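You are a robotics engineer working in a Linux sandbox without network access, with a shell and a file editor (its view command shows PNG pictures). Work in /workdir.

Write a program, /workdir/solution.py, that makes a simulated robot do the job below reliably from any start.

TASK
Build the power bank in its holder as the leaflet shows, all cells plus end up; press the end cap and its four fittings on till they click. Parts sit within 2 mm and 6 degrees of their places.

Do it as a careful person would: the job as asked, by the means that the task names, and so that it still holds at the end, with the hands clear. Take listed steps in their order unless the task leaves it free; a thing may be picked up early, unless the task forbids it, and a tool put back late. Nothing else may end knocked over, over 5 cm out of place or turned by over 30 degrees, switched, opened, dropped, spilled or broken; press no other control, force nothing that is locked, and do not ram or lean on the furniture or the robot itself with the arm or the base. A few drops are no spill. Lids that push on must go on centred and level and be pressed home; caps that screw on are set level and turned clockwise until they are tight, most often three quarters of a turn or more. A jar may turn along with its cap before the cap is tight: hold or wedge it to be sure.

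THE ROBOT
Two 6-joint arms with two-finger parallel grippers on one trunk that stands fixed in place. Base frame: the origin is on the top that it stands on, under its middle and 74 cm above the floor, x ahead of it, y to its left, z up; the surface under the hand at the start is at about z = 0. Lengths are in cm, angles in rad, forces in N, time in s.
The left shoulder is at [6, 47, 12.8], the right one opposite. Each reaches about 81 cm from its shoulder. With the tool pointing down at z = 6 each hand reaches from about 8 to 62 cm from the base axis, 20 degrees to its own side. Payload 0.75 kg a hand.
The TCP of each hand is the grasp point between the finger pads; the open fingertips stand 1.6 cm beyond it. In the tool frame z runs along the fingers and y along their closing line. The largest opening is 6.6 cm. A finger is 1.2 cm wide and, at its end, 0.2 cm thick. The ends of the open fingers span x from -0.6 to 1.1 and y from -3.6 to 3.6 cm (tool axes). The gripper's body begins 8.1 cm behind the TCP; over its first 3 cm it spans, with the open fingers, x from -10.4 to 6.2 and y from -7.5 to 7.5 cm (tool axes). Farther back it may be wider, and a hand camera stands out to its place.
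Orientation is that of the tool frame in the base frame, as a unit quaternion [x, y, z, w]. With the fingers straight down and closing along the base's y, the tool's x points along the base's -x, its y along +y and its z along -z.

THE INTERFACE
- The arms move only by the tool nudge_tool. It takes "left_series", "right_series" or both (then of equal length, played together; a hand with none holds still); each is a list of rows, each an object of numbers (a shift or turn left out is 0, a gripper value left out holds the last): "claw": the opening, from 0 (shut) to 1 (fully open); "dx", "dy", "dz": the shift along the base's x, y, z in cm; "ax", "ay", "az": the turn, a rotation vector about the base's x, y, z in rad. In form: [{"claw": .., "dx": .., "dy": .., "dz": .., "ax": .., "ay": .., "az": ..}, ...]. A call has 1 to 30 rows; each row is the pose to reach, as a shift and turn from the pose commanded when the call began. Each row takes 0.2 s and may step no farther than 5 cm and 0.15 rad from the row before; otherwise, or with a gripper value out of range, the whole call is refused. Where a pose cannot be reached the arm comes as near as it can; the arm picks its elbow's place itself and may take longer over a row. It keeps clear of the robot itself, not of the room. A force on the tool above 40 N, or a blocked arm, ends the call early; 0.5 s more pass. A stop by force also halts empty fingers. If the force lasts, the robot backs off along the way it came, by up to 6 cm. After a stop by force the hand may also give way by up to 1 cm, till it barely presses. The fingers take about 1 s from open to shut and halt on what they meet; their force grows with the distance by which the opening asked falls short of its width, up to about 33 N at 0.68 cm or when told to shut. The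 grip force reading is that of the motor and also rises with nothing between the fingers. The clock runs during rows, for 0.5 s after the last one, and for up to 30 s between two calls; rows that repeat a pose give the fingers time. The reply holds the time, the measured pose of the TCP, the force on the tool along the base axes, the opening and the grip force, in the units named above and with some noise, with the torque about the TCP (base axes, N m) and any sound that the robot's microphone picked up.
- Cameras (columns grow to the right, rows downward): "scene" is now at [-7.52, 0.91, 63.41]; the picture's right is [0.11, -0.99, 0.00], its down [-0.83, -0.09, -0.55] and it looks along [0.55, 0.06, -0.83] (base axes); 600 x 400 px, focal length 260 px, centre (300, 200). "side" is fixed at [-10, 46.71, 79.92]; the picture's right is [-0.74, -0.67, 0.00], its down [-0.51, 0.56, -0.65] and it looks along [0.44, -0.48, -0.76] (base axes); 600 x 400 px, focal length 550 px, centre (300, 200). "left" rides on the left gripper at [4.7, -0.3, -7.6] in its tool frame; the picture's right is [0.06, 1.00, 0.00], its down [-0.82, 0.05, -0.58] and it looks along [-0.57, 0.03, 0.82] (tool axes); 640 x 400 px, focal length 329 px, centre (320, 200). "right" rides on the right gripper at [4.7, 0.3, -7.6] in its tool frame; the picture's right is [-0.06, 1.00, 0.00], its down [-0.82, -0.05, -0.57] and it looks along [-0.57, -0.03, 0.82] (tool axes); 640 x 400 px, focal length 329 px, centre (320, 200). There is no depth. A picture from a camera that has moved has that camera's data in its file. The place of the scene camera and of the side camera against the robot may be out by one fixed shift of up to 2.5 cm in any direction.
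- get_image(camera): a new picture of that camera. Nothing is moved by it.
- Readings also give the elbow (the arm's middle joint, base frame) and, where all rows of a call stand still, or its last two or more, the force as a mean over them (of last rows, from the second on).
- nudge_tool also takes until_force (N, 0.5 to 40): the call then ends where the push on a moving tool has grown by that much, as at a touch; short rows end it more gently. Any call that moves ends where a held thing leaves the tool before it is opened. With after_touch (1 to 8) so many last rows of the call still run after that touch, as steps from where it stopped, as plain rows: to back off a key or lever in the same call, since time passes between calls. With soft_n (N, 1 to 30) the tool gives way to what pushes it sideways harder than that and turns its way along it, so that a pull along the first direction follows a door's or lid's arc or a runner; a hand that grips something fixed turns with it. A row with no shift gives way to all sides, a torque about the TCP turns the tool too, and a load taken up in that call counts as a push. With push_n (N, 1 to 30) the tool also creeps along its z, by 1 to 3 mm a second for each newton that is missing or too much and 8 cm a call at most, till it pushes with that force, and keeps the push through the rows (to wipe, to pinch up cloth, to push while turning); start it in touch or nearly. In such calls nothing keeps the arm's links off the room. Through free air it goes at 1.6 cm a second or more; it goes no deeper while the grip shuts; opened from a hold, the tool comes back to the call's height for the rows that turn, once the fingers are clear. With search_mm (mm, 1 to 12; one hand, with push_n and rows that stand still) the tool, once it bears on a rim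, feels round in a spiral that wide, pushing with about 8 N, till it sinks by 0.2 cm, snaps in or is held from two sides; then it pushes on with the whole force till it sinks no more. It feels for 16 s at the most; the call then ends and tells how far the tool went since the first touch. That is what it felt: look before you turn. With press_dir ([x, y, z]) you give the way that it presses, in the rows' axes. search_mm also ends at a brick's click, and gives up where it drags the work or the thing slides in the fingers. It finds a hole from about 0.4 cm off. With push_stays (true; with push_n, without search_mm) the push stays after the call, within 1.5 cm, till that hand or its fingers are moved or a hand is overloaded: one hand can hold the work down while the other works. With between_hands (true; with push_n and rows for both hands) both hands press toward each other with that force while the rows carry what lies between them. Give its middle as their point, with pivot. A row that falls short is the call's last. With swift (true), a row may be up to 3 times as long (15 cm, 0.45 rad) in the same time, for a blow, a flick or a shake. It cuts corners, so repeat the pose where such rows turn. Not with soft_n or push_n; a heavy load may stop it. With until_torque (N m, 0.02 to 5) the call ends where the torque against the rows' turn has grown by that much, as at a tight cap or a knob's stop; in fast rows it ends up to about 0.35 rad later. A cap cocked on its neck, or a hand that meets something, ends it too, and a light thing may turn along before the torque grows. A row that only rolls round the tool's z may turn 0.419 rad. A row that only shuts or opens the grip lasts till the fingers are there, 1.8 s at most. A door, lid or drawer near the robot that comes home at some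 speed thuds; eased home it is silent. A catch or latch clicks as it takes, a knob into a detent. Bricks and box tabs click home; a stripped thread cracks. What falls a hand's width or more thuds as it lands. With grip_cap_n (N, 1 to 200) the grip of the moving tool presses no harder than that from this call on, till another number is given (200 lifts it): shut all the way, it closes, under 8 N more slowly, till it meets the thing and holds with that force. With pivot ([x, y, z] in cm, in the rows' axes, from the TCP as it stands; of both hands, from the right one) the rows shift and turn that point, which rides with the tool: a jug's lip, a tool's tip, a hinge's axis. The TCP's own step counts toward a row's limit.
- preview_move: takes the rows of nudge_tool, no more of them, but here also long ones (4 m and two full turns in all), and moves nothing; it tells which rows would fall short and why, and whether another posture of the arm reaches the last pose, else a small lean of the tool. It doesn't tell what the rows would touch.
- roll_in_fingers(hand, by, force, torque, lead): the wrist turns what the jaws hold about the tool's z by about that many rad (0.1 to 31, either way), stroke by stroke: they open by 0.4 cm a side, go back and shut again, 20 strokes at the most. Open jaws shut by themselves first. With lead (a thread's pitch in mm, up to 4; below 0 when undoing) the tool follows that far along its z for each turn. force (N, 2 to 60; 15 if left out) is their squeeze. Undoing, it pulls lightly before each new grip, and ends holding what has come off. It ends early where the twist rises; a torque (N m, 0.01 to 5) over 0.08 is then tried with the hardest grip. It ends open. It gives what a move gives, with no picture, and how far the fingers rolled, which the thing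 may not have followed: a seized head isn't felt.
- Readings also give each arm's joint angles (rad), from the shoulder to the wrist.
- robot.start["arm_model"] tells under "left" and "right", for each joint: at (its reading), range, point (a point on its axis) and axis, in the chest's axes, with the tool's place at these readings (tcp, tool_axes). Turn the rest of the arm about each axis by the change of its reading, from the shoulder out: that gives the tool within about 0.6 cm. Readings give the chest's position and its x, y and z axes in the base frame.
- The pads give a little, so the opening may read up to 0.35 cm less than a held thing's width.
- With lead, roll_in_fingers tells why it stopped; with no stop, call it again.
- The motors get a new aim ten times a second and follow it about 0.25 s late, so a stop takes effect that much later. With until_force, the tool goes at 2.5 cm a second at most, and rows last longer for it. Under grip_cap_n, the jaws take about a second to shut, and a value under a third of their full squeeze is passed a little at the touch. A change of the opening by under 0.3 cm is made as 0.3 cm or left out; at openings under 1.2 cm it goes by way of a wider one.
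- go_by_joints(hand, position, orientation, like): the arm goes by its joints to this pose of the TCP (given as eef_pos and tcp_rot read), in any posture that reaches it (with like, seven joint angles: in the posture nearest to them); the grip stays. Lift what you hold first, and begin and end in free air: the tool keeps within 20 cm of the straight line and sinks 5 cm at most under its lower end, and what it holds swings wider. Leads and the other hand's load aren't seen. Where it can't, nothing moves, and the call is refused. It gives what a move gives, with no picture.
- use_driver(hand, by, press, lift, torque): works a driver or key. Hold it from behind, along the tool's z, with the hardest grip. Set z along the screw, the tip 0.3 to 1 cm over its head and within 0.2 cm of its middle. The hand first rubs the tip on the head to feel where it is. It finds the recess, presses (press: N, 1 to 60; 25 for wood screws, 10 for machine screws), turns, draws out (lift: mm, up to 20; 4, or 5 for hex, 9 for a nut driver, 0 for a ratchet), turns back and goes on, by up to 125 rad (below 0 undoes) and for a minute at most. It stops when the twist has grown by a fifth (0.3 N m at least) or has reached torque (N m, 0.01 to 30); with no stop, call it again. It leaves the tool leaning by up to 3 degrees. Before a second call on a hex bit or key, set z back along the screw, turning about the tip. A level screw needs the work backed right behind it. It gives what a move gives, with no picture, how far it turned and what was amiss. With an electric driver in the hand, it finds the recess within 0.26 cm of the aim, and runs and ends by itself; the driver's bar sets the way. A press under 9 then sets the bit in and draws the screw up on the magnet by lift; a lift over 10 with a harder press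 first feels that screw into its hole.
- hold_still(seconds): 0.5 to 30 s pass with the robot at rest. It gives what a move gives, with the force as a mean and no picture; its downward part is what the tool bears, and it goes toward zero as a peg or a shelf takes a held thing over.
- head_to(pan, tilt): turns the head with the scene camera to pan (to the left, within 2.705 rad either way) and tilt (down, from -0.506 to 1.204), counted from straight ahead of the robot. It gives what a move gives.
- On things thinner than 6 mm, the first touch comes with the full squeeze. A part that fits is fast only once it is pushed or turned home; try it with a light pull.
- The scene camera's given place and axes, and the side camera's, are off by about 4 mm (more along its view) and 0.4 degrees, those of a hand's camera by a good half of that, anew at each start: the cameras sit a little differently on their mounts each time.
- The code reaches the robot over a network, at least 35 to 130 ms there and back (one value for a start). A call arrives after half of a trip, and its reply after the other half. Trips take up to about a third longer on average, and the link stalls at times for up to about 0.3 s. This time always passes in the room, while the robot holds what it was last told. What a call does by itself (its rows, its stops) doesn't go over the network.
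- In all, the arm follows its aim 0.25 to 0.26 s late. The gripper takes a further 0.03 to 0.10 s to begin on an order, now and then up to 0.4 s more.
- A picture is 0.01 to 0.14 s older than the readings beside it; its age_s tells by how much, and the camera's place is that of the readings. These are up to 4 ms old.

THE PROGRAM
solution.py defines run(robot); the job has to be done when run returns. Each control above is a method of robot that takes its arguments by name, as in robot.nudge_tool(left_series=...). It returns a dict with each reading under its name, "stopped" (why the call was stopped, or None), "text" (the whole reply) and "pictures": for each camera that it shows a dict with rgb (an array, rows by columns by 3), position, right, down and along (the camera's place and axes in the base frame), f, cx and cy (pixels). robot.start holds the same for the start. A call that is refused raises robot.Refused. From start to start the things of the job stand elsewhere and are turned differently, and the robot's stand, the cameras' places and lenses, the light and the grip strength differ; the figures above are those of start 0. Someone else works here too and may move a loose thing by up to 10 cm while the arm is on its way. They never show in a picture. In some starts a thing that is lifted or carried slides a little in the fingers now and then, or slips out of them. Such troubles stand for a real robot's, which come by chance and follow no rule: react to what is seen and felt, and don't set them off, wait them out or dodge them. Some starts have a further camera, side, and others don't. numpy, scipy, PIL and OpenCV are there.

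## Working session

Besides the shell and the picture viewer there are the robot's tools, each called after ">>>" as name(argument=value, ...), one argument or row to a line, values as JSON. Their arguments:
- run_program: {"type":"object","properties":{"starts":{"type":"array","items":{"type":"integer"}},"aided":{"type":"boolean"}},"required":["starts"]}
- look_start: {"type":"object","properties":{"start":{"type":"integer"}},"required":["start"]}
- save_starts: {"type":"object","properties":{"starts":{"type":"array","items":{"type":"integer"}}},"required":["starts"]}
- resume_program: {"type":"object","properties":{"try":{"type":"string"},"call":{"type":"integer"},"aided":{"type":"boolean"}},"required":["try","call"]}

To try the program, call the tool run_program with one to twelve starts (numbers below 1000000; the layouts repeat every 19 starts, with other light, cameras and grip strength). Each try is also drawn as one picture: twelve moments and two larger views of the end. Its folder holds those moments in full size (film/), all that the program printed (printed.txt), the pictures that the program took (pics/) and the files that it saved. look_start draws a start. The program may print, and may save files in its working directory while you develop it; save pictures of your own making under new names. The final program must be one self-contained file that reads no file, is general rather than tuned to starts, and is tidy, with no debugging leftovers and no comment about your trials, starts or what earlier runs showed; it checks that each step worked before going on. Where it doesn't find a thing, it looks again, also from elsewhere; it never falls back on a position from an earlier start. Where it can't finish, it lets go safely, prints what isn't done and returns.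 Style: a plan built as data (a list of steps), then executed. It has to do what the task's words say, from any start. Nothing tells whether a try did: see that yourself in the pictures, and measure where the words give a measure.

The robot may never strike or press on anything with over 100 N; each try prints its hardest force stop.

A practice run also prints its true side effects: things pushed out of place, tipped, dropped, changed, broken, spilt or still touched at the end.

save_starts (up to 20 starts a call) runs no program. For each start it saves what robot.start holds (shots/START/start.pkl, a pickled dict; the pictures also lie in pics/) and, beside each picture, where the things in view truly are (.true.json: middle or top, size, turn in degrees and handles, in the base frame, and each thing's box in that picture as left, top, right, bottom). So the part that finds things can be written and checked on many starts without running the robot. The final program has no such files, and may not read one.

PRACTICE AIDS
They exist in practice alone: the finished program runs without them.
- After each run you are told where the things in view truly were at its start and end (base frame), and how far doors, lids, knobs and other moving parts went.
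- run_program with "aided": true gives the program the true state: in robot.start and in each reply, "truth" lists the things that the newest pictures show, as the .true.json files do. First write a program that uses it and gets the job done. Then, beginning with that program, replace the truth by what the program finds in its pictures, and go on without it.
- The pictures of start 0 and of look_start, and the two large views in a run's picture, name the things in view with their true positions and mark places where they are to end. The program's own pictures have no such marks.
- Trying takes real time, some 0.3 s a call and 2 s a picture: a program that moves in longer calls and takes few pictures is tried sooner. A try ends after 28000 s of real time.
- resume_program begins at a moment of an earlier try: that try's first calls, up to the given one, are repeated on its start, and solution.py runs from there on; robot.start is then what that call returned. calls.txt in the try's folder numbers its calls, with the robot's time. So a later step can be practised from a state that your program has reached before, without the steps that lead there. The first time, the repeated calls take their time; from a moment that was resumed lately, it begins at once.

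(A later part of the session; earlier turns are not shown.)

```bash
cd /workdir && cat src/80_skills.py
```

```text
# ---------------------------------------------------------------- picking and placing

PAD = np.array([0.42, 0.0, 1.1])  # where the fingers bear on a thing, in the tool's frame
TIPS = Fingers.RIM[1:3]
LOOKS = (-3.5, 2.5, 9.0), (-2.5, -2.0, 6.5)  # where a thing lies in the tool's frame while it is looked at
SECOND_LOOKS = (-7.0, -3.5, 7.0), (0.0, 3.0, 7.0)
# how far beside its measured place a part is aimed at each attempt
MISSES = 0.06 * np.array([(0, 0), (0, 0), (0, 0), (1, 0), (-1, 0), (0, 1), (0, -1),
                          (2, 0), (-2, 0), (1, 1.5), (-1, -1.5), (1, -1.5), (-1, 1.5)])


def grasp(tip, heading, lean):
    """The tool's pose in the frame of an upright part that it grips with the fingertips at that height."""
    rot = tool_pose((0, 0, 0), heading, lean)
    tips, pad = apply(rot, TIPS), apply(rot, PAD)
    return pose((-pad[0], -pad[1], tip - tips[:, 2].min())) @ rot


def upright(T):
    """The tool's pose T with its fingers pointing nearly straight down."""
    heading = np.arctan2(-T[0, 1], T[1, 1])
    lean = np.arcsin(T[:2, 2] @ (np.cos(heading), np.sin(heading)))
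    return tool_pose(T[:3, 3], heading, np.clip(lean, -6 * DEG, 26 * DEG))


@dataclass
class Move:
    """How a thing is carried: `hold` is the tool's pose in the thing's frame, `turn` the thing's pose in that of
    its goal, `span` its width between the fingers and `gap` how much wider they open."""
    arm: Arm
    thing: Thing
    hold: np.ndarray
    turn: np.ndarray
    span: float
    gap: float = 1.4

    def tool_for(self, goal):
        return goal @ self.turn @ inv(self.arm.grip)


class Builder(Finder):
    """Carries out the steps.  The more `tries` of a step have failed, the more its choices are left to chance;
    an arm that has `balked` in it is chosen less."""

    def __init__(self, robot, wanted):
        super().__init__(robot, wanted)
        self.move, self.tries, self.balked, self.chance = None, 0, [], np.random.default_rng(0)

    def support(self, step):
        return [thing for kind in step.on for thing in self.all(kind) if thing.built]

    def goal(self, step):
        return self.support(step)[0].T @ shift(*step.at)

    def rate(self, move):
        """How good a way to pick the thing up this is; sets the gap of the fingers."""
        arm, T = move.arm, move.thing.T @ move.hold
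        q = arm.chain.posture(T)
        if q is None or arm.chain.posture(raised(T, 3.5)) is None:
            return -np.inf
        scores = {}
        for gap in (1.4, 0.7):
            space = room(arm, q, move.span + gap, self.others(move.thing, *self.all(MAT)))
            scores[gap] = min(space, 0.8) * 3 + gap if space > -0.12 else -np.inf
        move.gap = max(scores, key=scores.get)
        comfort = 3 * min(q[2], 0.9) - 0.5 * abs(q[5] + 0.3) - 2 * max(q[4] - 1.9, 0)
        chance = self.chance.normal() * 0.3 * max(self.tries - 1, 0)
        return scores[move.gap] + comfort - move.span - 1.5 * self.balked.count(arm) + chance

    def placing_moves(self, thing, goal):
        """The ways to bring an upright thing to the goal, each with a bonus for how well it suits the goal."""
        kind = thing.kind
        tip = max(kind.tip, 0.06) if thing.pos[2] < 0.65 else kind.tip + 0.13 * self.over_holder(thing)
        for arm, (rank, lean) in product(self.arms, enumerate(kind.leans)):
            away = 0.0 if goal[:3, 0] @ (goal[:3, 3] - arm.chain.shoulder) > 0 else np.pi
            at_goal = goal @ grasp(tip, away, lean * DEG)
            q = arm.chain.posture(raised(at_goal, 4.5))
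            if q is not None and all(arm.chain.posture(raised(at_goal, up)) is not None for up in (0, kind.lift)):
                for angle in np.arange(kind.turns or 12) * 2 * np.pi / (kind.turns or 12):
                    move = Move(arm, thing, grasp(tip, away + angle, lean * DEG), spin(EZ, -angle), kind.size[1])
                    yield move, 4 * min(q[2], 0.9) - 0.4 * rank

    def shifting_moves(self, thing, righting):
        """The ways to put a thing elsewhere, each with a bonus for a steep hand.  `righting` turns it upright, or on
        its side if it is upside down; otherwise it is put down as it lies."""
        kind, up = thing.kind, thing.T[2, :3]
        if kind.turns or abs(up[2]) > 0.95:
            axes = [spin(EZ, angle)[:3, 0] for angle in np.arange(0, 360, 90 if kind.turns else 45) * DEG]
        else:
            axes = [unit(np.cross(EZ, up)) * sign for sign in (1, -1)]
        askew = [thing.T[:2, :3].T @ way for way in disc(1, n=12)] * (max(kind.size) < 2.1 and not righting)
        height = min(kind.tip + 0.4, kind.size[2] - 0.2)
        if kind is CELL and up[2] < -0.7:
            height = kind.size[2] - height
        elif kind is CELL and up[2] < 0.7 and not righting:
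            height = kind.size[2] / 2
        for k, axis in enumerate(map(unit, axes + askew)):
            span = np.ptp(kind.corners @ axis)
            if abs(axis @ up) > 0.25 or span > 5:
                continue
            if not righting:
                rests = [pose(rot=thing.T[:3, :3])]
            else:
                rests = [np.eye(4)] if up[2] > -0.35 else [spin(axis, sign * np.pi / 2) for sign in (1, -1)]
            across, point = thing.T[:3, :3] @ axis, apply(thing.T, (0, 0, height))
            heading = np.arctan2(-across[0], across[1])
            for rest, lean in product(map(kind.resting, rests), range(-60, 61, 15)):
                hold = inv(thing.T) @ facing(tool_pose((0, 0, 0), heading, lean * DEG), point, PAD)
                steepness = [-(T @ hold)[2, 2] for T in (thing.T, rest)]
                if min(steepness) > 0.45:
                    tips = [apply(T @ hold, TIPS)[:, 2].min() - apply(T, kind.corners)[:, 2].min()
                            for T in (thing.T, rest)]
                    hold = hold @ shift(z=min(0, *[(tip - 0.08) / steep for tip, steep in zip(tips, steepness)]))
                    for arm in self.arms:
                        yield Move(arm, thing, hold, rest, span), 6 * min(steepness) - 3 * (k >= len(axes))

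    def ranked(self, moves):
        """Those of the moves that can be made, the best first."""
        rated = [(self.rate(move) + bonus, move) for move, bonus in moves]
        return [move for score, move in sorted(rated, key=lambda pair: -pair[0]) if score > -np.inf]

    def leads_on(self, thing, T, goal):
        """Whether the thing could be taken on toward the goal from pose T, and from a little to either side."""
        before, able, stands = thing.T, True, tilt_of(T) < 0.3
        for side in (-1.5, 1.5):
            thing.T = shift(y=side) @ T
            moves = self.placing_moves(thing, goal) if stands else self.shifting_moves(thing, True)
            able = able and any(self.rate(move) > -np.inf and (stands or list(islice(self.spots(move, goal), 1)))
                                for move, _ in moves)
        thing.T = before
        return able

    def spots(self, move, goal):
        """Free places on the bare table where the hand can set the thing down, the handiest for the goal first."""
        arm, thing, hold = move.arm, move.thing, move.turn @ move.hold
        points = lattice(np.arange(2, 50, 3.0), np.arange(-39, 46, 3.0), [0], 0)[:, :3]
        points = points[in_work_area(points)]
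        radius = np.hypot(*apply(move.turn, thing.kind.corners)[:, :2].T).max()
        for other in self.others(thing):
            points = points[other.distance(points) > radius + {MAT: 1.5, HOLDER: 10}.get(other.kind, 5)]
        reach = {a: np.hypot(*(points - a.chain.shoulder)[:, :2].T) for a in self.arms}
        onward = [reach[way.arm] for way, _ in self.placing_moves(thing, goal)] or [reach[arm]]
        cost = np.linalg.norm(points - thing.pos, axis=1) + 2 * np.abs(reach[arm] - 36)
        cost += 6 * np.maximum(np.min(onward, axis=0) - 52, 0)
        for point, angle in product(points[np.argsort(cost)][:25], (0, -45, 45, -90, 90, -135, 135, 180)):
            spot = flat(*point, arm.bearing(point) - np.arctan2(-hold[0, 1], hold[1, 1]) + angle * DEG)
            q = arm.chain.posture(spot @ hold)
            if (q is not None and arm.chain.usable(q, 0.2) and arm.chain.posture(raised(spot @ hold, 5)) is not None
                    and room(arm, q, arm.full, self.others(thing), table=False) > 1.5
                    and room(arm, q, move.span, []) > -0.12):
                yield spot

    def rearrange(self, thing, goal):
        """Sets the thing down on a free spot from where it can be taken on.  Tells whether there was a way to."""
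        if thing.kind is CELL and abs(thing.T[2, 2]) < 0.7:
            self.look_at_end(thing)
        for righting, choosy in ((True, True), (True, False), (False, True))[::1 + (tilt_of(thing.T) < 0.3)]:
            for move in self.ranked(self.shifting_moves(thing, righting))[:10]:
                for spot in self.spots(move, goal):
                    if not choosy or self.leads_on(thing, spot @ move.turn, goal):
                        self.pick(move)
                        self.set_down(move, spot)
                        return True
        return False

    def set_down(self, move, goal):
        """Lowers the held thing onto the table at `goal` and lets go."""
        arm = move.arm
        self.travel(arm, raised(move.tool_for(goal), 2.5))
        heights = (1.7, 1.1, 0.6) if self.check_grip(arm, arm.view()) else (2.2,)
        T, foot = move.tool_for(goal), apply(arm.grip @ inv(move.turn), (0, 0, 0))
        self.lower(arm, T, foot, heights, 1.0, 0.3, 0)
        arm.send([(0, 0, self.sink(arm, T, foot, 0, patience=1)[1], 0, 0, 0)])
        move.thing.T = flat(*apply(arm.T, foot)[:2], 0, yaw_of(goal)) @ move.turn
        self.release(move, 1.6)

    @staticmethod
    def lower(arm, T, point, heights, across, along, radius):
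        """Comes down in steps to the last height over T, and starts anew until all that lies within `radius` of
        the point is off by less than `across` sideways and `along` in height."""
        for attempt in range(5):
            if attempt:
                arm.follow(arm.line(raised(T, heights[0] + 0.9), 0.6))
                arm.follow(arm.line(raised(T, heights[0] + 0.4), 0.6))
            error = arm.error(T, point)
            if -error[2] < heights[0] - 1:
                raise NoWay('the %s hand does not rise' % arm.side)
            for k, height in enumerate(heights):
                askew = max(abs(error[5]) * radius / 0.02, np.linalg.norm(error[3:]) / (0.55 * DEG)) > 1
                turning = k == 0 or askew and k < len(heights) - 1
                error = arm.steer(raised(T, height), point, turning, 1 if k < 2 else 0.7)
            if max((np.hypot(*error[:2]) + radius * abs(error[5])) / across, abs(error[2]) / along) < 1 + 0.2 * attempt:
                return

    @staticmethod
    def sink(arm, T, point, depth, patience=2):
        """Goes down toward T till the point gets no lower.  Returns how high over T it rests, and how far the
        aim has gone on beyond that."""
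        error, stalls, owed = arm.error(T, point), 0, 0.0
        height = -error[2]
        while stalls < patience and height > -0.35:
            guided = not stalls and 0.9 < height < depth - 0.6
            stride = 0.5 if guided else 0.2
            askew = guided and height > 2 and np.linalg.norm(error[3:]) > 0.8 * DEG
            error = arm.steer(raised(T, height - stride), point, askew, 0.5)
            height -= stride + error[2]
            stalls, owed = (stalls + 1, owed - error[2]) if -error[2] > 0.7 * stride else (0, max(-error[2], 0))
        return height, owed

    def pick(self, move):
        """Measures the thing on the way down to it, grips it, lifts it and sees that it is held."""
        self.move, arm, thing, views = move, move.arm, move.thing, []
        gone = Trouble('the %s is not where it was' % thing.kind.name, thing)
        for seen_at in LOOKS:
            T = thing.T @ move.hold
            views.append(self.look_at(arm, upright(T), apply(T, PAD), seen_at))
            if self.locate(views, [thing], (0.5, 0.5, 0.1), (1, 1, 6), slide=25 * (len(views) == 1)) < 0.5:
                raise gone
        agreement = self.settle(views, thing, 0.2)
        if thing.kind.tumbles and agreement < 0.8 and self.reconsider(views, thing, agreement):
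            raise Trouble('the %s lies otherwise than it seemed' % thing.kind.name)
        if agreement < (0.75 if thing.kind.tumbles and self.tries < 2 else 0.5):
            raise gone
        T = thing.T @ move.hold
        self.travel(arm, raised(T, 3.4), move.span + move.gap, rest=0)
        arm.follow(arm.line(raised(T, 2.3), 0.6), rest=1)
        views.append(arm.view())
        self.locate(views, [thing], (0.3, 0.3, 0.06), (0.5, 0.5, 3))
        if Edges(views[-1], thing, self.things).agreement() < 0.4:
            raise gone
        axis = thing.T[:3, 2]
        if thing.kind is CELL and self.read_poles(thing, views) and thing.T[:3, 2] @ axis < 0:
            raise Trouble('the cell is the other way round')
        self.lower(arm, thing.T @ move.hold, PAD, (1.7, 1.0, 0.45, 0), 0.16, 0.05 + 0.04 * thing.kind.size[2], 1.0)
        arm.relax()
        arm.jaws(0)
        if not -0.55 < arm.width - move.span < (0 if self.over_holder(thing) else 0.25):
            self.release(move, move.gap)
            raise Trouble('the fingers missed the %s' % thing.kind.name, None if self.over_holder(thing) else thing)
        grip = inv(arm.T) @ thing.T
        grip[1, 3] -= apply(grip, apply(move.hold, PAD) * (1, 0, 1))[1]
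        arm.held, arm.grip, arm.settled = thing, grip, grip
        arm.follow(arm.line(raised(arm.T, thing.kind.lift if self.over_holder(thing) else 4.0), 0.8), rest=2)
        self.watch_grip(arm)

    def watch_grip(self, arm):
        """A picture, in which the held thing has been measured."""
        view = arm.view()
        if not self.check_grip(arm, view):
            raise Trouble('the %s has slipped in the fingers' % arm.held.kind.name, arm.held)
        return view

    def check_grip(self, arm, view):
        """Measures how the thing sits in the fingers.  One picture tells little about its range, so it is taken to
        sit as before or to have slid mostly downward.  Tells whether the thing was found there."""
        thing, about, camera = arm.held, arm.T @ pose(PAD), view.T
        before, ray = arm.T @ arm.settled, unit(apply(about, (0, 0, 0)) - view.pos)
        unsure = spread(0, 0) + block_diag(np.outer(ray, ray) * (0.4 / thing.kind.size[0]) ** 2, np.zeros((3, 3)))

        def fit(T, cm, deg):
            thing.T, slide = T, Free([thing], T @ inv(before) @ about, spread(cm, (0.4, deg, 0.4)))
            slide.x = log6(inv(about) @ slide.about)
            edges = refine([(view, thing)], [slide, Free([view], pose(view.pos), unsure)], self.things, (6, 4, 3, 2))
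            agreement, view.T = edges[0].agreement(), camera
            return agreement, thing.T, slide.x[:3]

        agreement, T, slid = fit(before, (0.05, 0.02, 0.07), 2.5)
        if np.linalg.norm(slid) > 0.08:
            agreement, T, _ = fit(T, (0.08, 0.02, 0.3) if slid[2] > 0 else (0.12, 0.02, 0.07), 3)
        if agreement < 0.75:
            thing.T = before
            xs, zs, tilts = np.arange(-1.05, 1.1, 0.15), np.arange(-0.3, 1.7, 0.15), np.arange(-20, 21, 2) * DEG
            poses = motions(about, xs, 0, zs, 0, tilts, 0) @ before
            likely = best_few(Edges(view, thing, self.things), poses, 2.5, 5)
            fits = [fit(guess, (0.12, 0.02, 0.4), 5) for guess in likely]
            fits = [(agreement + 0.08, T, slid), *[found for found in fits if found[2][2] > -0.35]]
            agreement, T, _ = max(fits, key=lambda found: found[0])
        if agreement < 0.5 or arm.width < 0.3:
            thing.T = before
            return False
        thing.T, arm.grip = T, inv(arm.T) @ T
        if np.linalg.norm(apply(T, thing.outline()) - apply(before, thing.outline()), axis=1).max() > 0.2:
            arm.settled = arm.grip
        return True

    @staticmethod
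    def correct_range(arm, lower):
        """Takes the held thing to be that much lower than it was thought, on the same line of sight."""
        ray = arm.held.middle - apply(arm.T, arm.mount[:3, 3])
        arm.held.T = pose(ray * lower / -ray[2]) @ arm.held.T
        arm.grip = arm.settled = inv(arm.T) @ arm.held.T

    def aim(self, move, step):
        """Measures the held thing against its place from both sides and from right above.  Returns the tool's goal."""
        arm, support, views = move.arm, self.support(step), []
        top = max(t.pos[2] + t.kind.size[2] for t in self.things if t.built)
        clear = max(top - self.goal(step)[2, 3] + 1.2, step.depth + 2.0)
        aside = 3.2 + 0.025 * step.kind.size[0] * step.kind.size[2]

        def measure():
            self.track(views, self.watch_grip(arm), support, (0.1, 0.1, 0.04), (0.05, 0.05, 0.4))

        for back, side in ((4.0, aside), (2.0, -aside)):
            T = move.tool_for(self.goal(step))
            options = [raised(pose(unit(T[:3, 0] * (1, 1, 0)) * (back + more) + T[:3, 1] * side * part) @ T, clear)
                       for more, part in ((0, 1), (2, 1), (2, 0.6))]
            load = apply(arm.grip, arm.held.outline())
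            T = next((T for T in options if self.fits(arm, T, arm.width, load=load) > 0.8), None)
            if T is not None:
                self.travel(arm, T)
                measure()
        T = move.tool_for(self.goal(step) @ shift(x=step.beside))
        self.travel(arm, raised(T, clear), rest=0)
        arm.follow(arm.line(raised(T, step.depth + 2.0), 0.7), rest=1)
        measure()
        if not views:
            raise Trouble('the place for the %s cannot be seen' % step.kind.name)
        return move.tool_for(self.goal(step))

    def insert(self, move, step):
        """Brings the held thing down to its seat, again and again if it lands on the rim.  A part that clicks is
        pressed home, unless the fingertips would be propped on the rim before that."""
        arm, kind = move.arm, step.kind
        radius, small = kind.size[0] / 2 if kind.turns else 0, kind.size[0] < 3
        for miss in MISSES:
            T = pose(self.goal(step)[:3, :2] @ miss) @ self.aim(move, step)
            foot, arm.clicked = arm.grip[:3, 3], False
            self.lower(arm, raised(T, step.depth), foot, (1.4, 1.0, 0.7, 0.45, 0.2), 0.06, 0.25, radius)
            height, owed = self.sink(arm, T, foot, step.depth)
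            propped = step.depth - apply(inv(arm.grip), TIPS)[:, 2].min() if small else 0
            if step.click and height < 0.78 * step.depth and propped < 0.02:
                arm.press()
            arm.send([(0, 0, owed, 0, 0, 0)])
            seated = max(min(0.6 * step.depth, 2.5 * step.play), min(propped + 0.1, 0.8 * step.depth))
            if arm.clicked or height < seated:
                return
            if small and abs(height - step.depth) < 0.5:
                self.correct_range(arm, 0.7 * (height - step.depth + 0.03))
            arm.follow(arm.line(raised(T, step.depth + 2.2), 0.6))
        raise Trouble('the %s does not go in' % kind.name)

    def push_home(self, move, step):
        """Presses with the fingertips on top of a part that sits in its place."""
        arm, size = move.arm, step.kind.size
        heading = np.arctan2(-move.hold[0, 1], move.hold[1, 1])
        T = move.thing.T @ grasp(size[2] - 0.1, heading, 0)
        if arm.chain.posture(raised(T, 2.5)) is None:
            T = move.thing.T @ grasp(size[2] - 0.1, heading, np.arccos(-move.hold[2, 2]))
        self.travel(arm, raised(T, 2.5), max(size[1] - 1.2, 0))
        self.lower(arm, T, PAD, (1.6, 1.1, 0.6), 0.12, 0.25, 0)
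        owed = self.sink(arm, T, PAD, 0)[1]
        arm.press()
        arm.send([(0, 0, owed, 0, 0, 0)])
        arm.follow(arm.line(raised(T, 3.0), 0.8))

    @staticmethod
    def release(move, gap):
        arm = move.arm
        arm.held = None
        arm.jaws(move.span + gap)
        arm.follow(arm.line(raised(arm.T, 3.0), 0.8))

    def inspect(self, move, step):
        """Looks whether the thing sits at its place, in doubt from further sides.  One that has yet to click may
        stand proud of it."""
        thing, support, views = move.thing, self.support(step), []
        for count, seen_at in enumerate(LOOKS + SECOND_LOOKS, 1):
            thing.T = self.goal(step) @ move.turn
            T = thing.T @ move.hold
            view = self.look_at(move.arm, T, apply(T, PAD), seen_at)
            self.track(views, view, [thing, *support], 0.1, (0.05, 0.05, 0.4))
            if count < len(LOOKS):
                continue
            agreement = self.locate(views or [view], [thing], 0.2, 3)
            self.locate(views or [view], support, 0.05, (0.05, 0.05, 0.3))
            goal = self.goal(step) @ move.turn
            off = thing.middle - apply(goal, (0, 0, thing.kind.size[2] / 2))
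            off = np.linalg.norm(off - EZ * np.clip(off[2], -0.1, 0.5 * step.depth * step.click))
            askew = np.linalg.norm(log6(inv(goal) @ thing.T)[3:] / (7, 3.5, 3.5)) / DEG
            amiss = max(off / step.play, askew)
            if agreement > 0.55 and amiss < min(1 + 0.2 * self.tries, 1.4) or step.click and move.arm.clicked:
                thing.T = goal
                return
        thing.T = thing.T if agreement > 0.55 else goal
        raise Trouble('the %s does not sit right' % thing.kind.name)

    def fetch(self, step):
        """Picks up a part for the step, after standing one up or bringing it nearer if need be.  One that lies
        amiss at the goal goes first."""
        loose, goal = [thing for thing in self.all(step.kind) if not thing.built], self.goal(step)
        loose = [thing for thing in loose if np.linalg.norm(thing.middle[:2] - goal[:2, 3]) < 3] or loose
        for _ in range(5):
            for move in self.ranked(way for t in loose if tilt_of(t.T) < 0.3 for way in self.placing_moves(t, goal)):
                self.pick(move)
                return move
            if not any(self.rearrange(thing, goal) for thing in sorted(loose, key=lambda thing: -thing.T[2, 2])):
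                break
        raise Trouble('there is no way to grip the %s' % step.kind.name)

    def empty_hands(self):
        """Puts down whatever is still in the fingers."""
        for arm in self.arms:
            if arm.held and arm.width > 0.3:
                arm.follow(arm.line(raised(arm.T, 3.0), 0.8))
                spots = list(islice(self.spots(self.move, self.one(BASE).T), max(4 * self.tries - 3, 1)))
                if not spots:
                    raise Trouble('there is no room to put the %s down' % arm.held.kind.name)
                self.set_down(self.move, spots[-1])
            arm.held = None

    def do(self, step):
        """Carries out one step of the plan, and tries again when it goes wrong.  Tells whether a click that was
        due has been heard."""
        lost, self.balked = [], []
        for self.tries in range(8):
            try:
                self.empty_hands()
                places = [np.r_[thing.middle[:2], 1.0] for thing in lost]
                self.things, lost = self.others(*lost), []
                self.search(places)
                move = self.fetch(step)
                self.insert(move, step)
                self.release(move, 0.8)
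                self.inspect(move, step)
                for _ in range(3):
                    if step.click and not move.arm.clicked:
                        self.push_home(move, step)
                        self.inspect(move, step)
                move.thing.T, move.thing.built = self.goal(step), True
                return move.arm.clicked or not step.click
            except Trouble as trouble:
                print('%s; trying again' % trouble)
                self.balked += [self.move.arm] if isinstance(trouble, NoWay) and self.move else []
                dropped = [arm.held for arm in self.arms if arm.width <= 0.3]
                lost = [thing for thing in self.things if thing in (*lost, trouble.lost, *dropped)]
        raise Trouble('too many tries have failed')
```

```bash
cd /workdir && cat src/10_geom.py src/20_solid.py src/30_parts.py
```

```text
"""Builds the power bank in its holder.

PLAN, at the end of this file, lists the steps in the leaflet's order.  The parts are found by their colour and then
measured by fitting their shapes to the edges in the pictures.  Both arms are first calibrated on the holder.  Each
part is then picked up, measured in the fingers against its place, lowered until it rests, pressed if it has to
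click, and inspected before the next step begins.
"""

from collections import Counter
from contextlib import contextmanager, suppress
from dataclasses import dataclass
from functools import cached_property, partial
from itertools import islice, product, takewhile

import cv2
import numpy as np
from scipy.linalg import block_diag
from scipy.ndimage import gaussian_filter1d
from scipy.optimize import least_squares
from scipy.spatial.transform import Rotation

# ---------------------------------------------------------------- geometry
# Lengths are in cm.  A pose is a 4 x 4 matrix.

EX, EY, EZ = np.eye(3)
DEG = np.pi / 180


def unit(v):
    v = np.asarray(v, float)
    return v / np.maximum(np.linalg.norm(v, axis=-1, keepdims=True), 1e-12)


def wrap(angle, period=2 * np.pi):
    return (angle + period / 2) % period - period / 2


def pose(t=(0, 0, 0), rot=None):
    T = np.eye(4)
    T[:3, 3] = t
    if rot is not None:
        T[:3, :3] = rot
    return T


def shift(x=0.0, y=0.0, z=0.0):
    return pose((x, y, z))


def turn(vector):
    return cv2.Rodrigues(np.asarray(vector, float))[0]


def turn_vector(rot):
    axis = np.array([rot[2, 1] - rot[1, 2], rot[0, 2] - rot[2, 0], rot[1, 0] - rot[0, 1]]) / 2
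    sine, cosine = np.linalg.norm(axis), (np.trace(rot) - 1) / 2
    if cosine < -0.9:
        return Rotation.from_matrix(rot).as_rotvec()
    return axis * (np.arctan2(sine, cosine) / max(sine, 1e-12))


def spin(axis, angle):
    return pose(rot=turn(np.asarray(axis) * angle))


def flat(x, y, z, yaw=0.0):
    return shift(x, y, z) @ spin(EZ, yaw)


def inv(T):
    return pose(-T[:3, :3].T @ T[:3, 3], T[:3, :3].T)


def apply(T, points):
    return np.asarray(points, float) @ T[:3, :3].T + T[:3, 3]


def step6(v):
    """The pose of a shift and a rotation vector."""
    return pose(v[:3], turn(v[3:]))


def log6(T):
    return np.r_[T[:3, 3], turn_vector(T[:3, :3])]


def tidy(T):
    return step6(log6(T))


def gap6(A, B):
    """Shift and rotation vector, in base axes, that take pose A to pose B."""
    return np.r_[B[:3, 3] - A[:3, 3], turn_vector(B[:3, :3] @ A[:3, :3].T)]


def moved(T, v):
    """Pose T after a shift and a turn about its own origin, both in base axes."""
    return pose(T[:3, 3] + v[:3], turn(v[3:]) @ T[:3, :3])


def raised(T, height):
    return shift(z=height) @ T


def tool_pose(point, heading, lean=0.0):
    """The tool with its camera looking toward `heading`, and its fingers leaning that way by `lean`."""
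    return pose(point) @ spin(EZ, heading) @ spin(EY, np.pi - lean)


def yaw_of(T):
    return np.arctan2(T[1, 0], T[0, 0])


def tilt_of(T):
    return np.arccos(np.clip(T[2, 2], -1, 1))


# ---------------------------------------------------------------- shapes

COLOUR = dict(
    wood=(.70, .57, .40), teal=(.12, .58, .63), steel=(.27, .27, .29), base=(.20, .20, .21),
    bore=(.03, .03, .03), brass=(.72, .57, .25), white=(.85, .85, .85), grey=(.45, .45, .45),
    purple=(.45, .30, .68), orange=(.85, .47, .17), green=(.13, .38, .22), blue=(.12, .28, .60),
    red=(.75, .15, .13), yellow=(.85, .75, .27), black=(.10, .10, .10), brown=(.45, .30, .20),
    tin=(.55, .55, .55), gold=(.62, .52, .25), navy=(.06, .12, .30))


def paint(name, light=1.0):
    """Red, green and blue of a colour in that light, and its number."""
    return (*(light * c for c in COLOUR[name]), list(COLOUR).index(name))


def disc(r, x=0.0, y=0.0, n=24):
    a = np.arange(n) * 2 * np.pi / n
    return np.c_[np.cos(a), np.sin(a)] * r / np.cos(np.pi / n) ** (2 / 3) + (x, y)


def rect(w, h, x=0.0, y=0.0, r=0.0):
    quarters = []
    for k, (sx, sy) in enumerate(((1, 1), (-1, 1), (-1, -1), (1, -1))):
        a = (k + np.linspace(0, 1, 5 if r else 1)) * np.pi / 2
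        quarters.append(np.c_[np.cos(a), np.sin(a)] * r + (sx * (w / 2 - r) + x, sy * (h / 2 - r) + y))
    return np.vstack(quarters)


class Slab:
    """An outline with holes, drawn out from z0 to z1.  `edges` tells which of its edges are fitted:
    t(op), b(ottom), v(ertical), h(ole tops), f(eet of holes).  A rounded slab shows only its outline."""

    def __init__(self, outline, z0, z1, colour, holes=(), side=None, wall=None, edges='tbvhf', rounded=False):
        rings = [np.asarray(outline, float)] + [h[::-1] for h in holes]
        self.a = np.vstack(rings)
        self.e = np.vstack([np.roll(r, -1, 0) - r for r in rings])
        self.before = np.vstack([r - np.roll(r, 1, 0) for r in rings])
        self.in_hole = np.arange(len(self.a)) >= len(rings[0])
        self.z0, self.z1, self.edges = z0, z1, edges
        self.lo, self.hi = np.r_[self.a.min(0), z0], np.r_[self.a.max(0), z1]
        light = (0.85, 0.85, 0.85) if rounded else (1.0, 0.6, 0.48)
        self.paint = np.array([paint(c or colour, lit) for c, lit in zip((colour, side, wall), light)])

    def cast(self, o, d):
        """For rays from o along d: the indices of those that hit, their range and their colour."""
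        with np.errstate(divide='ignore', invalid='ignore'):
            t0, t1 = (self.lo - o) / d, (self.hi - o) / d
            leave = np.maximum(t0, t1).min(1)
            rays = np.flatnonzero((np.minimum(t0, t1).max(1) <= leave) & (leave > 0))
            if not len(rays):
                return rays, rays, np.zeros((0, 4))
            d = d[rays]
            w = self.a - o[:2]
            det = d[:, :1] * self.e[:, 1] - d[:, 1:2] * self.e[:, 0]
            t = (w[:, 0] * self.e[:, 1] - w[:, 1] * self.e[:, 0]) / det
            s = (w[:, 0] * d[:, 1:2] - w[:, 1] * d[:, :1]) / det
            crosses = (s >= 0) & (s < 1)
            z = o[2] + t * d[:, 2:]
            walls = np.where(crosses & (t > 0) & (z >= self.z0) & (z <= self.z1), t, np.inf)
            nearest = walls.argmin(1)
            reach, face = walls.min(1), 1 + self.in_hole[nearest]
            lid = ((self.z1 if o[2] > self.z1 else self.z0) - o[2]) / d[:, 2]
            on_lid = ((crosses & (t > lid[:, None])).sum(1) % 2 == 1) & (lid > 0) & (lid < reach)
        reach, face = np.where(on_lid, lid, reach), np.where(on_lid, 0, face)
        hit = np.isfinite(reach)
        return rays[hit], reach[hit], self.paint[face[hit]]

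    def samples(self, eye, pitch):
        """Points along the edges that may show from the eye, with their directions."""
        length = np.linalg.norm(self.e, axis=1)
        along = np.arange(pitch / 2, length.sum(), pitch)
        k = np.searchsorted(np.cumsum(length), along)
        part = (along - np.cumsum(length)[k]) / length[k] + 1
        xy, way = self.a[k] + self.e[k] * part[:, None], np.c_[unit(self.e[k]), np.zeros(len(k))]
        points, ways = [np.zeros((0, 3))], [np.zeros((0, 3))]
        for key, z, hole in (('t', self.z1, False), ('b', self.z0, False),
                             ('h', self.z1, True), ('f', self.z0, True)):
            if key in self.edges:
                pick = self.in_hole[k] == hole
                points.append(np.c_[xy[pick], np.full(pick.sum(), z)])
                ways.append(way[pick])
        if 'v' in self.edges:
            to_eye = eye[:2] - self.a
            faces = [e[:, 1] * to_eye[:, 0] - e[:, 0] * to_eye[:, 1] > 0 for e in (self.e, self.before)]
            z = np.arange(self.z0 + min(pitch, self.z1 - self.z0) / 2, self.z1, pitch)
            for corner in self.a[(faces[0] != faces[1]) & ~self.in_hole]:
                points.append(np.c_[np.tile(corner, (len(z), 1)), z])
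                ways.append(np.tile(EZ, (len(z), 1)))
        return np.vstack(points), np.vstack(ways)


class Body:
    """A shape at a pose."""

    def __init__(self, slabs, T):
        self.slabs, self.T = slabs, T

    @property
    def pos(self):
        return self.T[:3, 3]

    def cast(self, origin, dirs, reach, colour):
        """Updates range and colour of those rays that meet this body first."""
        o, d = apply(inv(self.T), origin), dirs @ self.T[:3, :3]
        for slab in self.slabs:
            rays, t, paint = slab.cast(o, d)
            first = t < reach[rays]
            reach[rays[first]], colour[rays[first]] = t[first], paint[first]

# ---------------------------------------------------------------- the parts (x is the long axis, z = 0 the foot)

CORNERS = ((1, 1), (1, -1), (-1, 1), (-1, -1))
BORES = (np.arange(6) - 2.5) * 2.058
PORTS, WINDOW, BUTTON, LENS = (-4.41, -2.0), 0.8, 3.3, 5.0


def decal(outline, z, colour, edges='t'):
    return Slab(outline, z - 0.01, z + 0.002, colour, edges=edges)


def corner_pieces(x, y, inner, thick, length, *rest, **more):
    """An L-shaped piece in each corner of the rectangle (+-x, +-y)."""
    ell = np.array([(x, inner), (x, y), (x - length, y), (x - length, y - thick[1]),
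                    (x - thick[0], y - thick[1]), (x - thick[0], inner)])
    return [Slab((ell * (sx, sy))[::sx * sy], *rest, **more) for sx, sy in CORNERS]


def knob(colour, stem):
    return [Slab(disc(0.59), 0.51, 1.04, colour, rounded=True), Slab(disc(stem, n=12), 0, 0.51, colour, rounded=True)]


@dataclass(eq=False)
class Kind:
    """`colour` is what it is found by, `lies` the turns about x and y in which it may rest, `turns` in how many turns
    about z it looks the same (0: in all), `tip` how low the fingertips grip it and `leans` how the hand may lean."""
    name: str
    size: tuple
    slabs: list
    colour: str = 'plain'
    lies: tuple = ((0, 0),)
    turns: int = 2
    tip: float = 0.0
    leans: tuple = (0, 6, 12, -6)

    @cached_property
    def pieces(self):
        """The outer corners of each slab."""
        return [np.vstack([np.c_[s.a, np.full(len(s.a), z)][~s.in_hole] for z in (s.z0, s.z1)]) for s in self.slabs]

    @cached_property
    def corners(self):
        return np.vstack(self.pieces)

    @property
    def tumbles(self):
        return len(self.lies) > 2

    @property
    def lift(self):
        """How far above its place it is clear of the other parts."""
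        return max(self.size[2] + 1.5, 4.0)

    @cached_property
    def rests(self):
        return [self.resting(spin(EX, x * DEG) @ spin(EY, y * DEG)) for x, y in self.lies]

    def resting(self, rot):
        """Its pose when it lies on the ground turned like this, with its middle over the origin."""
        return pose((*-apply(rot, (0, 0, self.size[2] / 2))[:2], -apply(rot, self.corners)[:, 2].min())) @ rot


TUMBLES = (0, 0), (65, 0), (-65, 0), (90, 0), (-90, 0), (180, 0)
MAT = Kind('mat', (68, 28, 0.3), [Slab(rect(68, 28, r=1.0), 0, 0.3, 'teal', edges='tb')], 'teal')
LEAFLET = Kind('leaflet', (42, 1, 29.7), [
    Slab(rect(42, 0.05), 0, 29.7, 'white', edges='bv', rounded=True)], lies=((-27, 0),))
WALL = Kind('wall', (200, 20, 100), [])
RACK = Kind('rack', (12.4, 9.2, 1.5), [
    Slab(rect(12.4, 9.2), 0, 1.5, 'white', [disc(1.0, *at) for at in product((-4.2, 0, 4.2), (-2.7, 2.7))],
         edges='tbv')])
HOLDER = Kind('holder', (17, 8, 0.8), [
    Slab(rect(17, 8, r=0.57), 0, 0.77, 'steel'),
    *corner_pieces(7.408, 2.293, 0.17, (0.72, 0.72), 2.119, 0.77, 2.0, 'brass')])
BASE = Kind('base', (14.8, 3.6, 2.39), [
    Slab(rect(13.1, 2.9, r=0.45), 0, 1.2, 'base', edges=''),
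    Slab(rect(12.638, 2.417, r=0.3), 1.2, 2.39, 'base', [disc(0.939, x) for x in BORES], wall='bore', edges='h')])
CELL = Kind('cell', (1.82, 1.82, 6.5), [
    Slab(disc(0.91), 0.06, 6.44, 'purple', rounded=True), Slab(disc(0.665), 6.44, 6.5, 'white', edges='t'),
    Slab(disc(0.665), 0, 0.06, 'tin', edges='')],
    'purple', ((0, 0), (90, 0)), turns=0, tip=4.7, leans=(10, 18, 26, 0, -8))
SPACER = Kind('spacer', (12.63, 2.44, 1.36), [
    Slab(rect(12.63, 2.44, r=0.25), 0, 0.72, 'orange', [rect(12.0, 1.9)], edges='bv'),
    Slab(rect(12.63, 2.44, r=0.25), 0.72, 0.82, 'orange', [disc(0.41, x) for x in BORES], edges='thf'),
    *corner_pieces(6.228, 1.181, 0.4, (0.3, 0.15), 0.9, 0.82, 1.36, 'orange', edges='t'),
    *[Slab(rect(1.5, 0.35, 5.1 * sx, 0.85 * sy), 0.82, 1.1, 'orange', edges='') for sx, sy in CORNERS]],
    'orange', tip=0.2, leans=(6, 12, 0, 18, -6))
STRIP = Kind('contact strip', (11.22, 1.11, 0.28), [
    Slab(rect(11.22, 1.11), 0, 0.23, 'brown'), Slab(rect(11.0, 0.8), 0.23, 0.29, 'tin', edges=''),
    *[decal(disc(0.19, x, n=12), 0.29, 'gold') for x in BORES]], turns=1, tip=-0.06)
BOARD = Kind('board', (11.83, 2.02, 0.8), [
    Slab(rect(11.83, 2.02, r=0.12), 0, 0.16, 'green', edges='tb'),
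    *[Slab(rect(1.45, 0.725, x), 0.16, 0.805, 'tin', side='green', edges='t') for x in (-4.425, -2.013)],
    Slab(rect(2.257, 1.464, WINDOW), 0.16, 0.395, 'black', [rect(2.1, 1.3, WINDOW)]),
    Slab(rect(0.615, 0.615, 3.313), 0.16, 0.495, 'tin', side='green', edges='t'),
    Slab(disc(0.205, 5.05, n=12), 0.16, 0.745, 'white')], 'green', turns=1, tip=-0.15)
GAUGE = Kind('gauge', (2.02, 1.22, 0.6), [
    Slab(rect(2.02, 1.22), 0, 0.6, 'white'), decal(rect(1.805, 0.995), 0.6, 'base')], turns=1, tip=0.36)
SLEEVE = Kind('sleeve', (13.16, 2.89, 7.1), [
    Slab(rect(13.16, 2.89, r=0.47), 0, 7.1, 'blue', [rect(12.815, 2.545, r=0.3)], wall='navy', edges='tbvh')],
    'blue', tip=5.0, leans=(10, 18, 26, 0))
CAP = Kind('end cap', (13.16, 2.93, 1.0), [
    Slab(rect(13.16, 2.93, r=0.52), 0.155, 1.0, 'white', edges='tbv'),
    Slab(rect(12.6, 2.4), 0, 0.155, 'grey', edges=''),
    *[decal(rect(1.27, 0.565, x), 1.0, 'base') for x in PORTS], decal(rect(2.18, 1.275, 0.81), 1.0, 'black'),
    decal(disc(0.347, BUTTON, n=16), 1.0, 'base'), decal(disc(0.395, LENS, n=16), 1.0, 'base')],
    turns=1, tip=0.3, leans=(6, 12, 0, 18))
RED = Kind('red button', (1.2, 1.2, 1.15), knob('red', 0.3), 'red', TUMBLES, turns=0, tip=0.69)
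YELLOW = Kind('yellow lens', (1.2, 1.2, 1.15), knob('yellow', 0.35), 'yellow', TUMBLES, turns=0, tip=0.69)
COVER = Kind('port cover', (1.68, 0.99, 1.05), [
    Slab(rect(1.68, 0.98, r=0.12), 0.56, 1.01, 'black', rounded=True),
    Slab(rect(1.18, 0.5), 0, 0.56, 'black', rounded=True)],
    'dark', (*TUMBLES, (0, 66), (0, -66), (0, 90), (0, -90)), tip=0.69)


class Thing(Body):
    """One part of a kind, where it was last seen."""

    def __init__(self, kind, T):
        super().__init__(kind.slabs, T)
        self.kind, self.built = kind, False

    @property
    def middle(self):
        return apply(self.T, (0, 0, self.kind.size[2] / 2))

    def outline(self):
        """Points all over its box."""
        x, y, z = (np.linspace(-s / 2, s / 2, int(s / 1.5) + 2) for s in self.kind.size)
        grid = np.stack(np.meshgrid(x, y, z + self.kind.size[2] / 2), -1).reshape(-1, 3)
        return grid if self.kind.turns else grid * (0.8, 0.8, 1)

    def inset(self, other):
        """How far the middle of the other thing lies inside its footprint."""
        return (np.array(self.kind.size) / 2 - np.abs(apply(inv(self.T), other.middle)))[:2].min()

    def distance(self, points):
        """How far the points lie outside its box or cylinder; less than none inside."""
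        half = np.array(self.kind.size) / 2
        p = np.abs(apply(inv(self.T), points) - (0, 0, half[2]))
        if self.kind.turns:
            out = p - half
        else:
            out = np.c_[np.hypot(p[:, 0], p[:, 1]) - half[0], p[:, 2] - half[2]]
        return np.linalg.norm(np.maximum(out, 0), axis=1) + np.minimum(out.max(1), 0)
```

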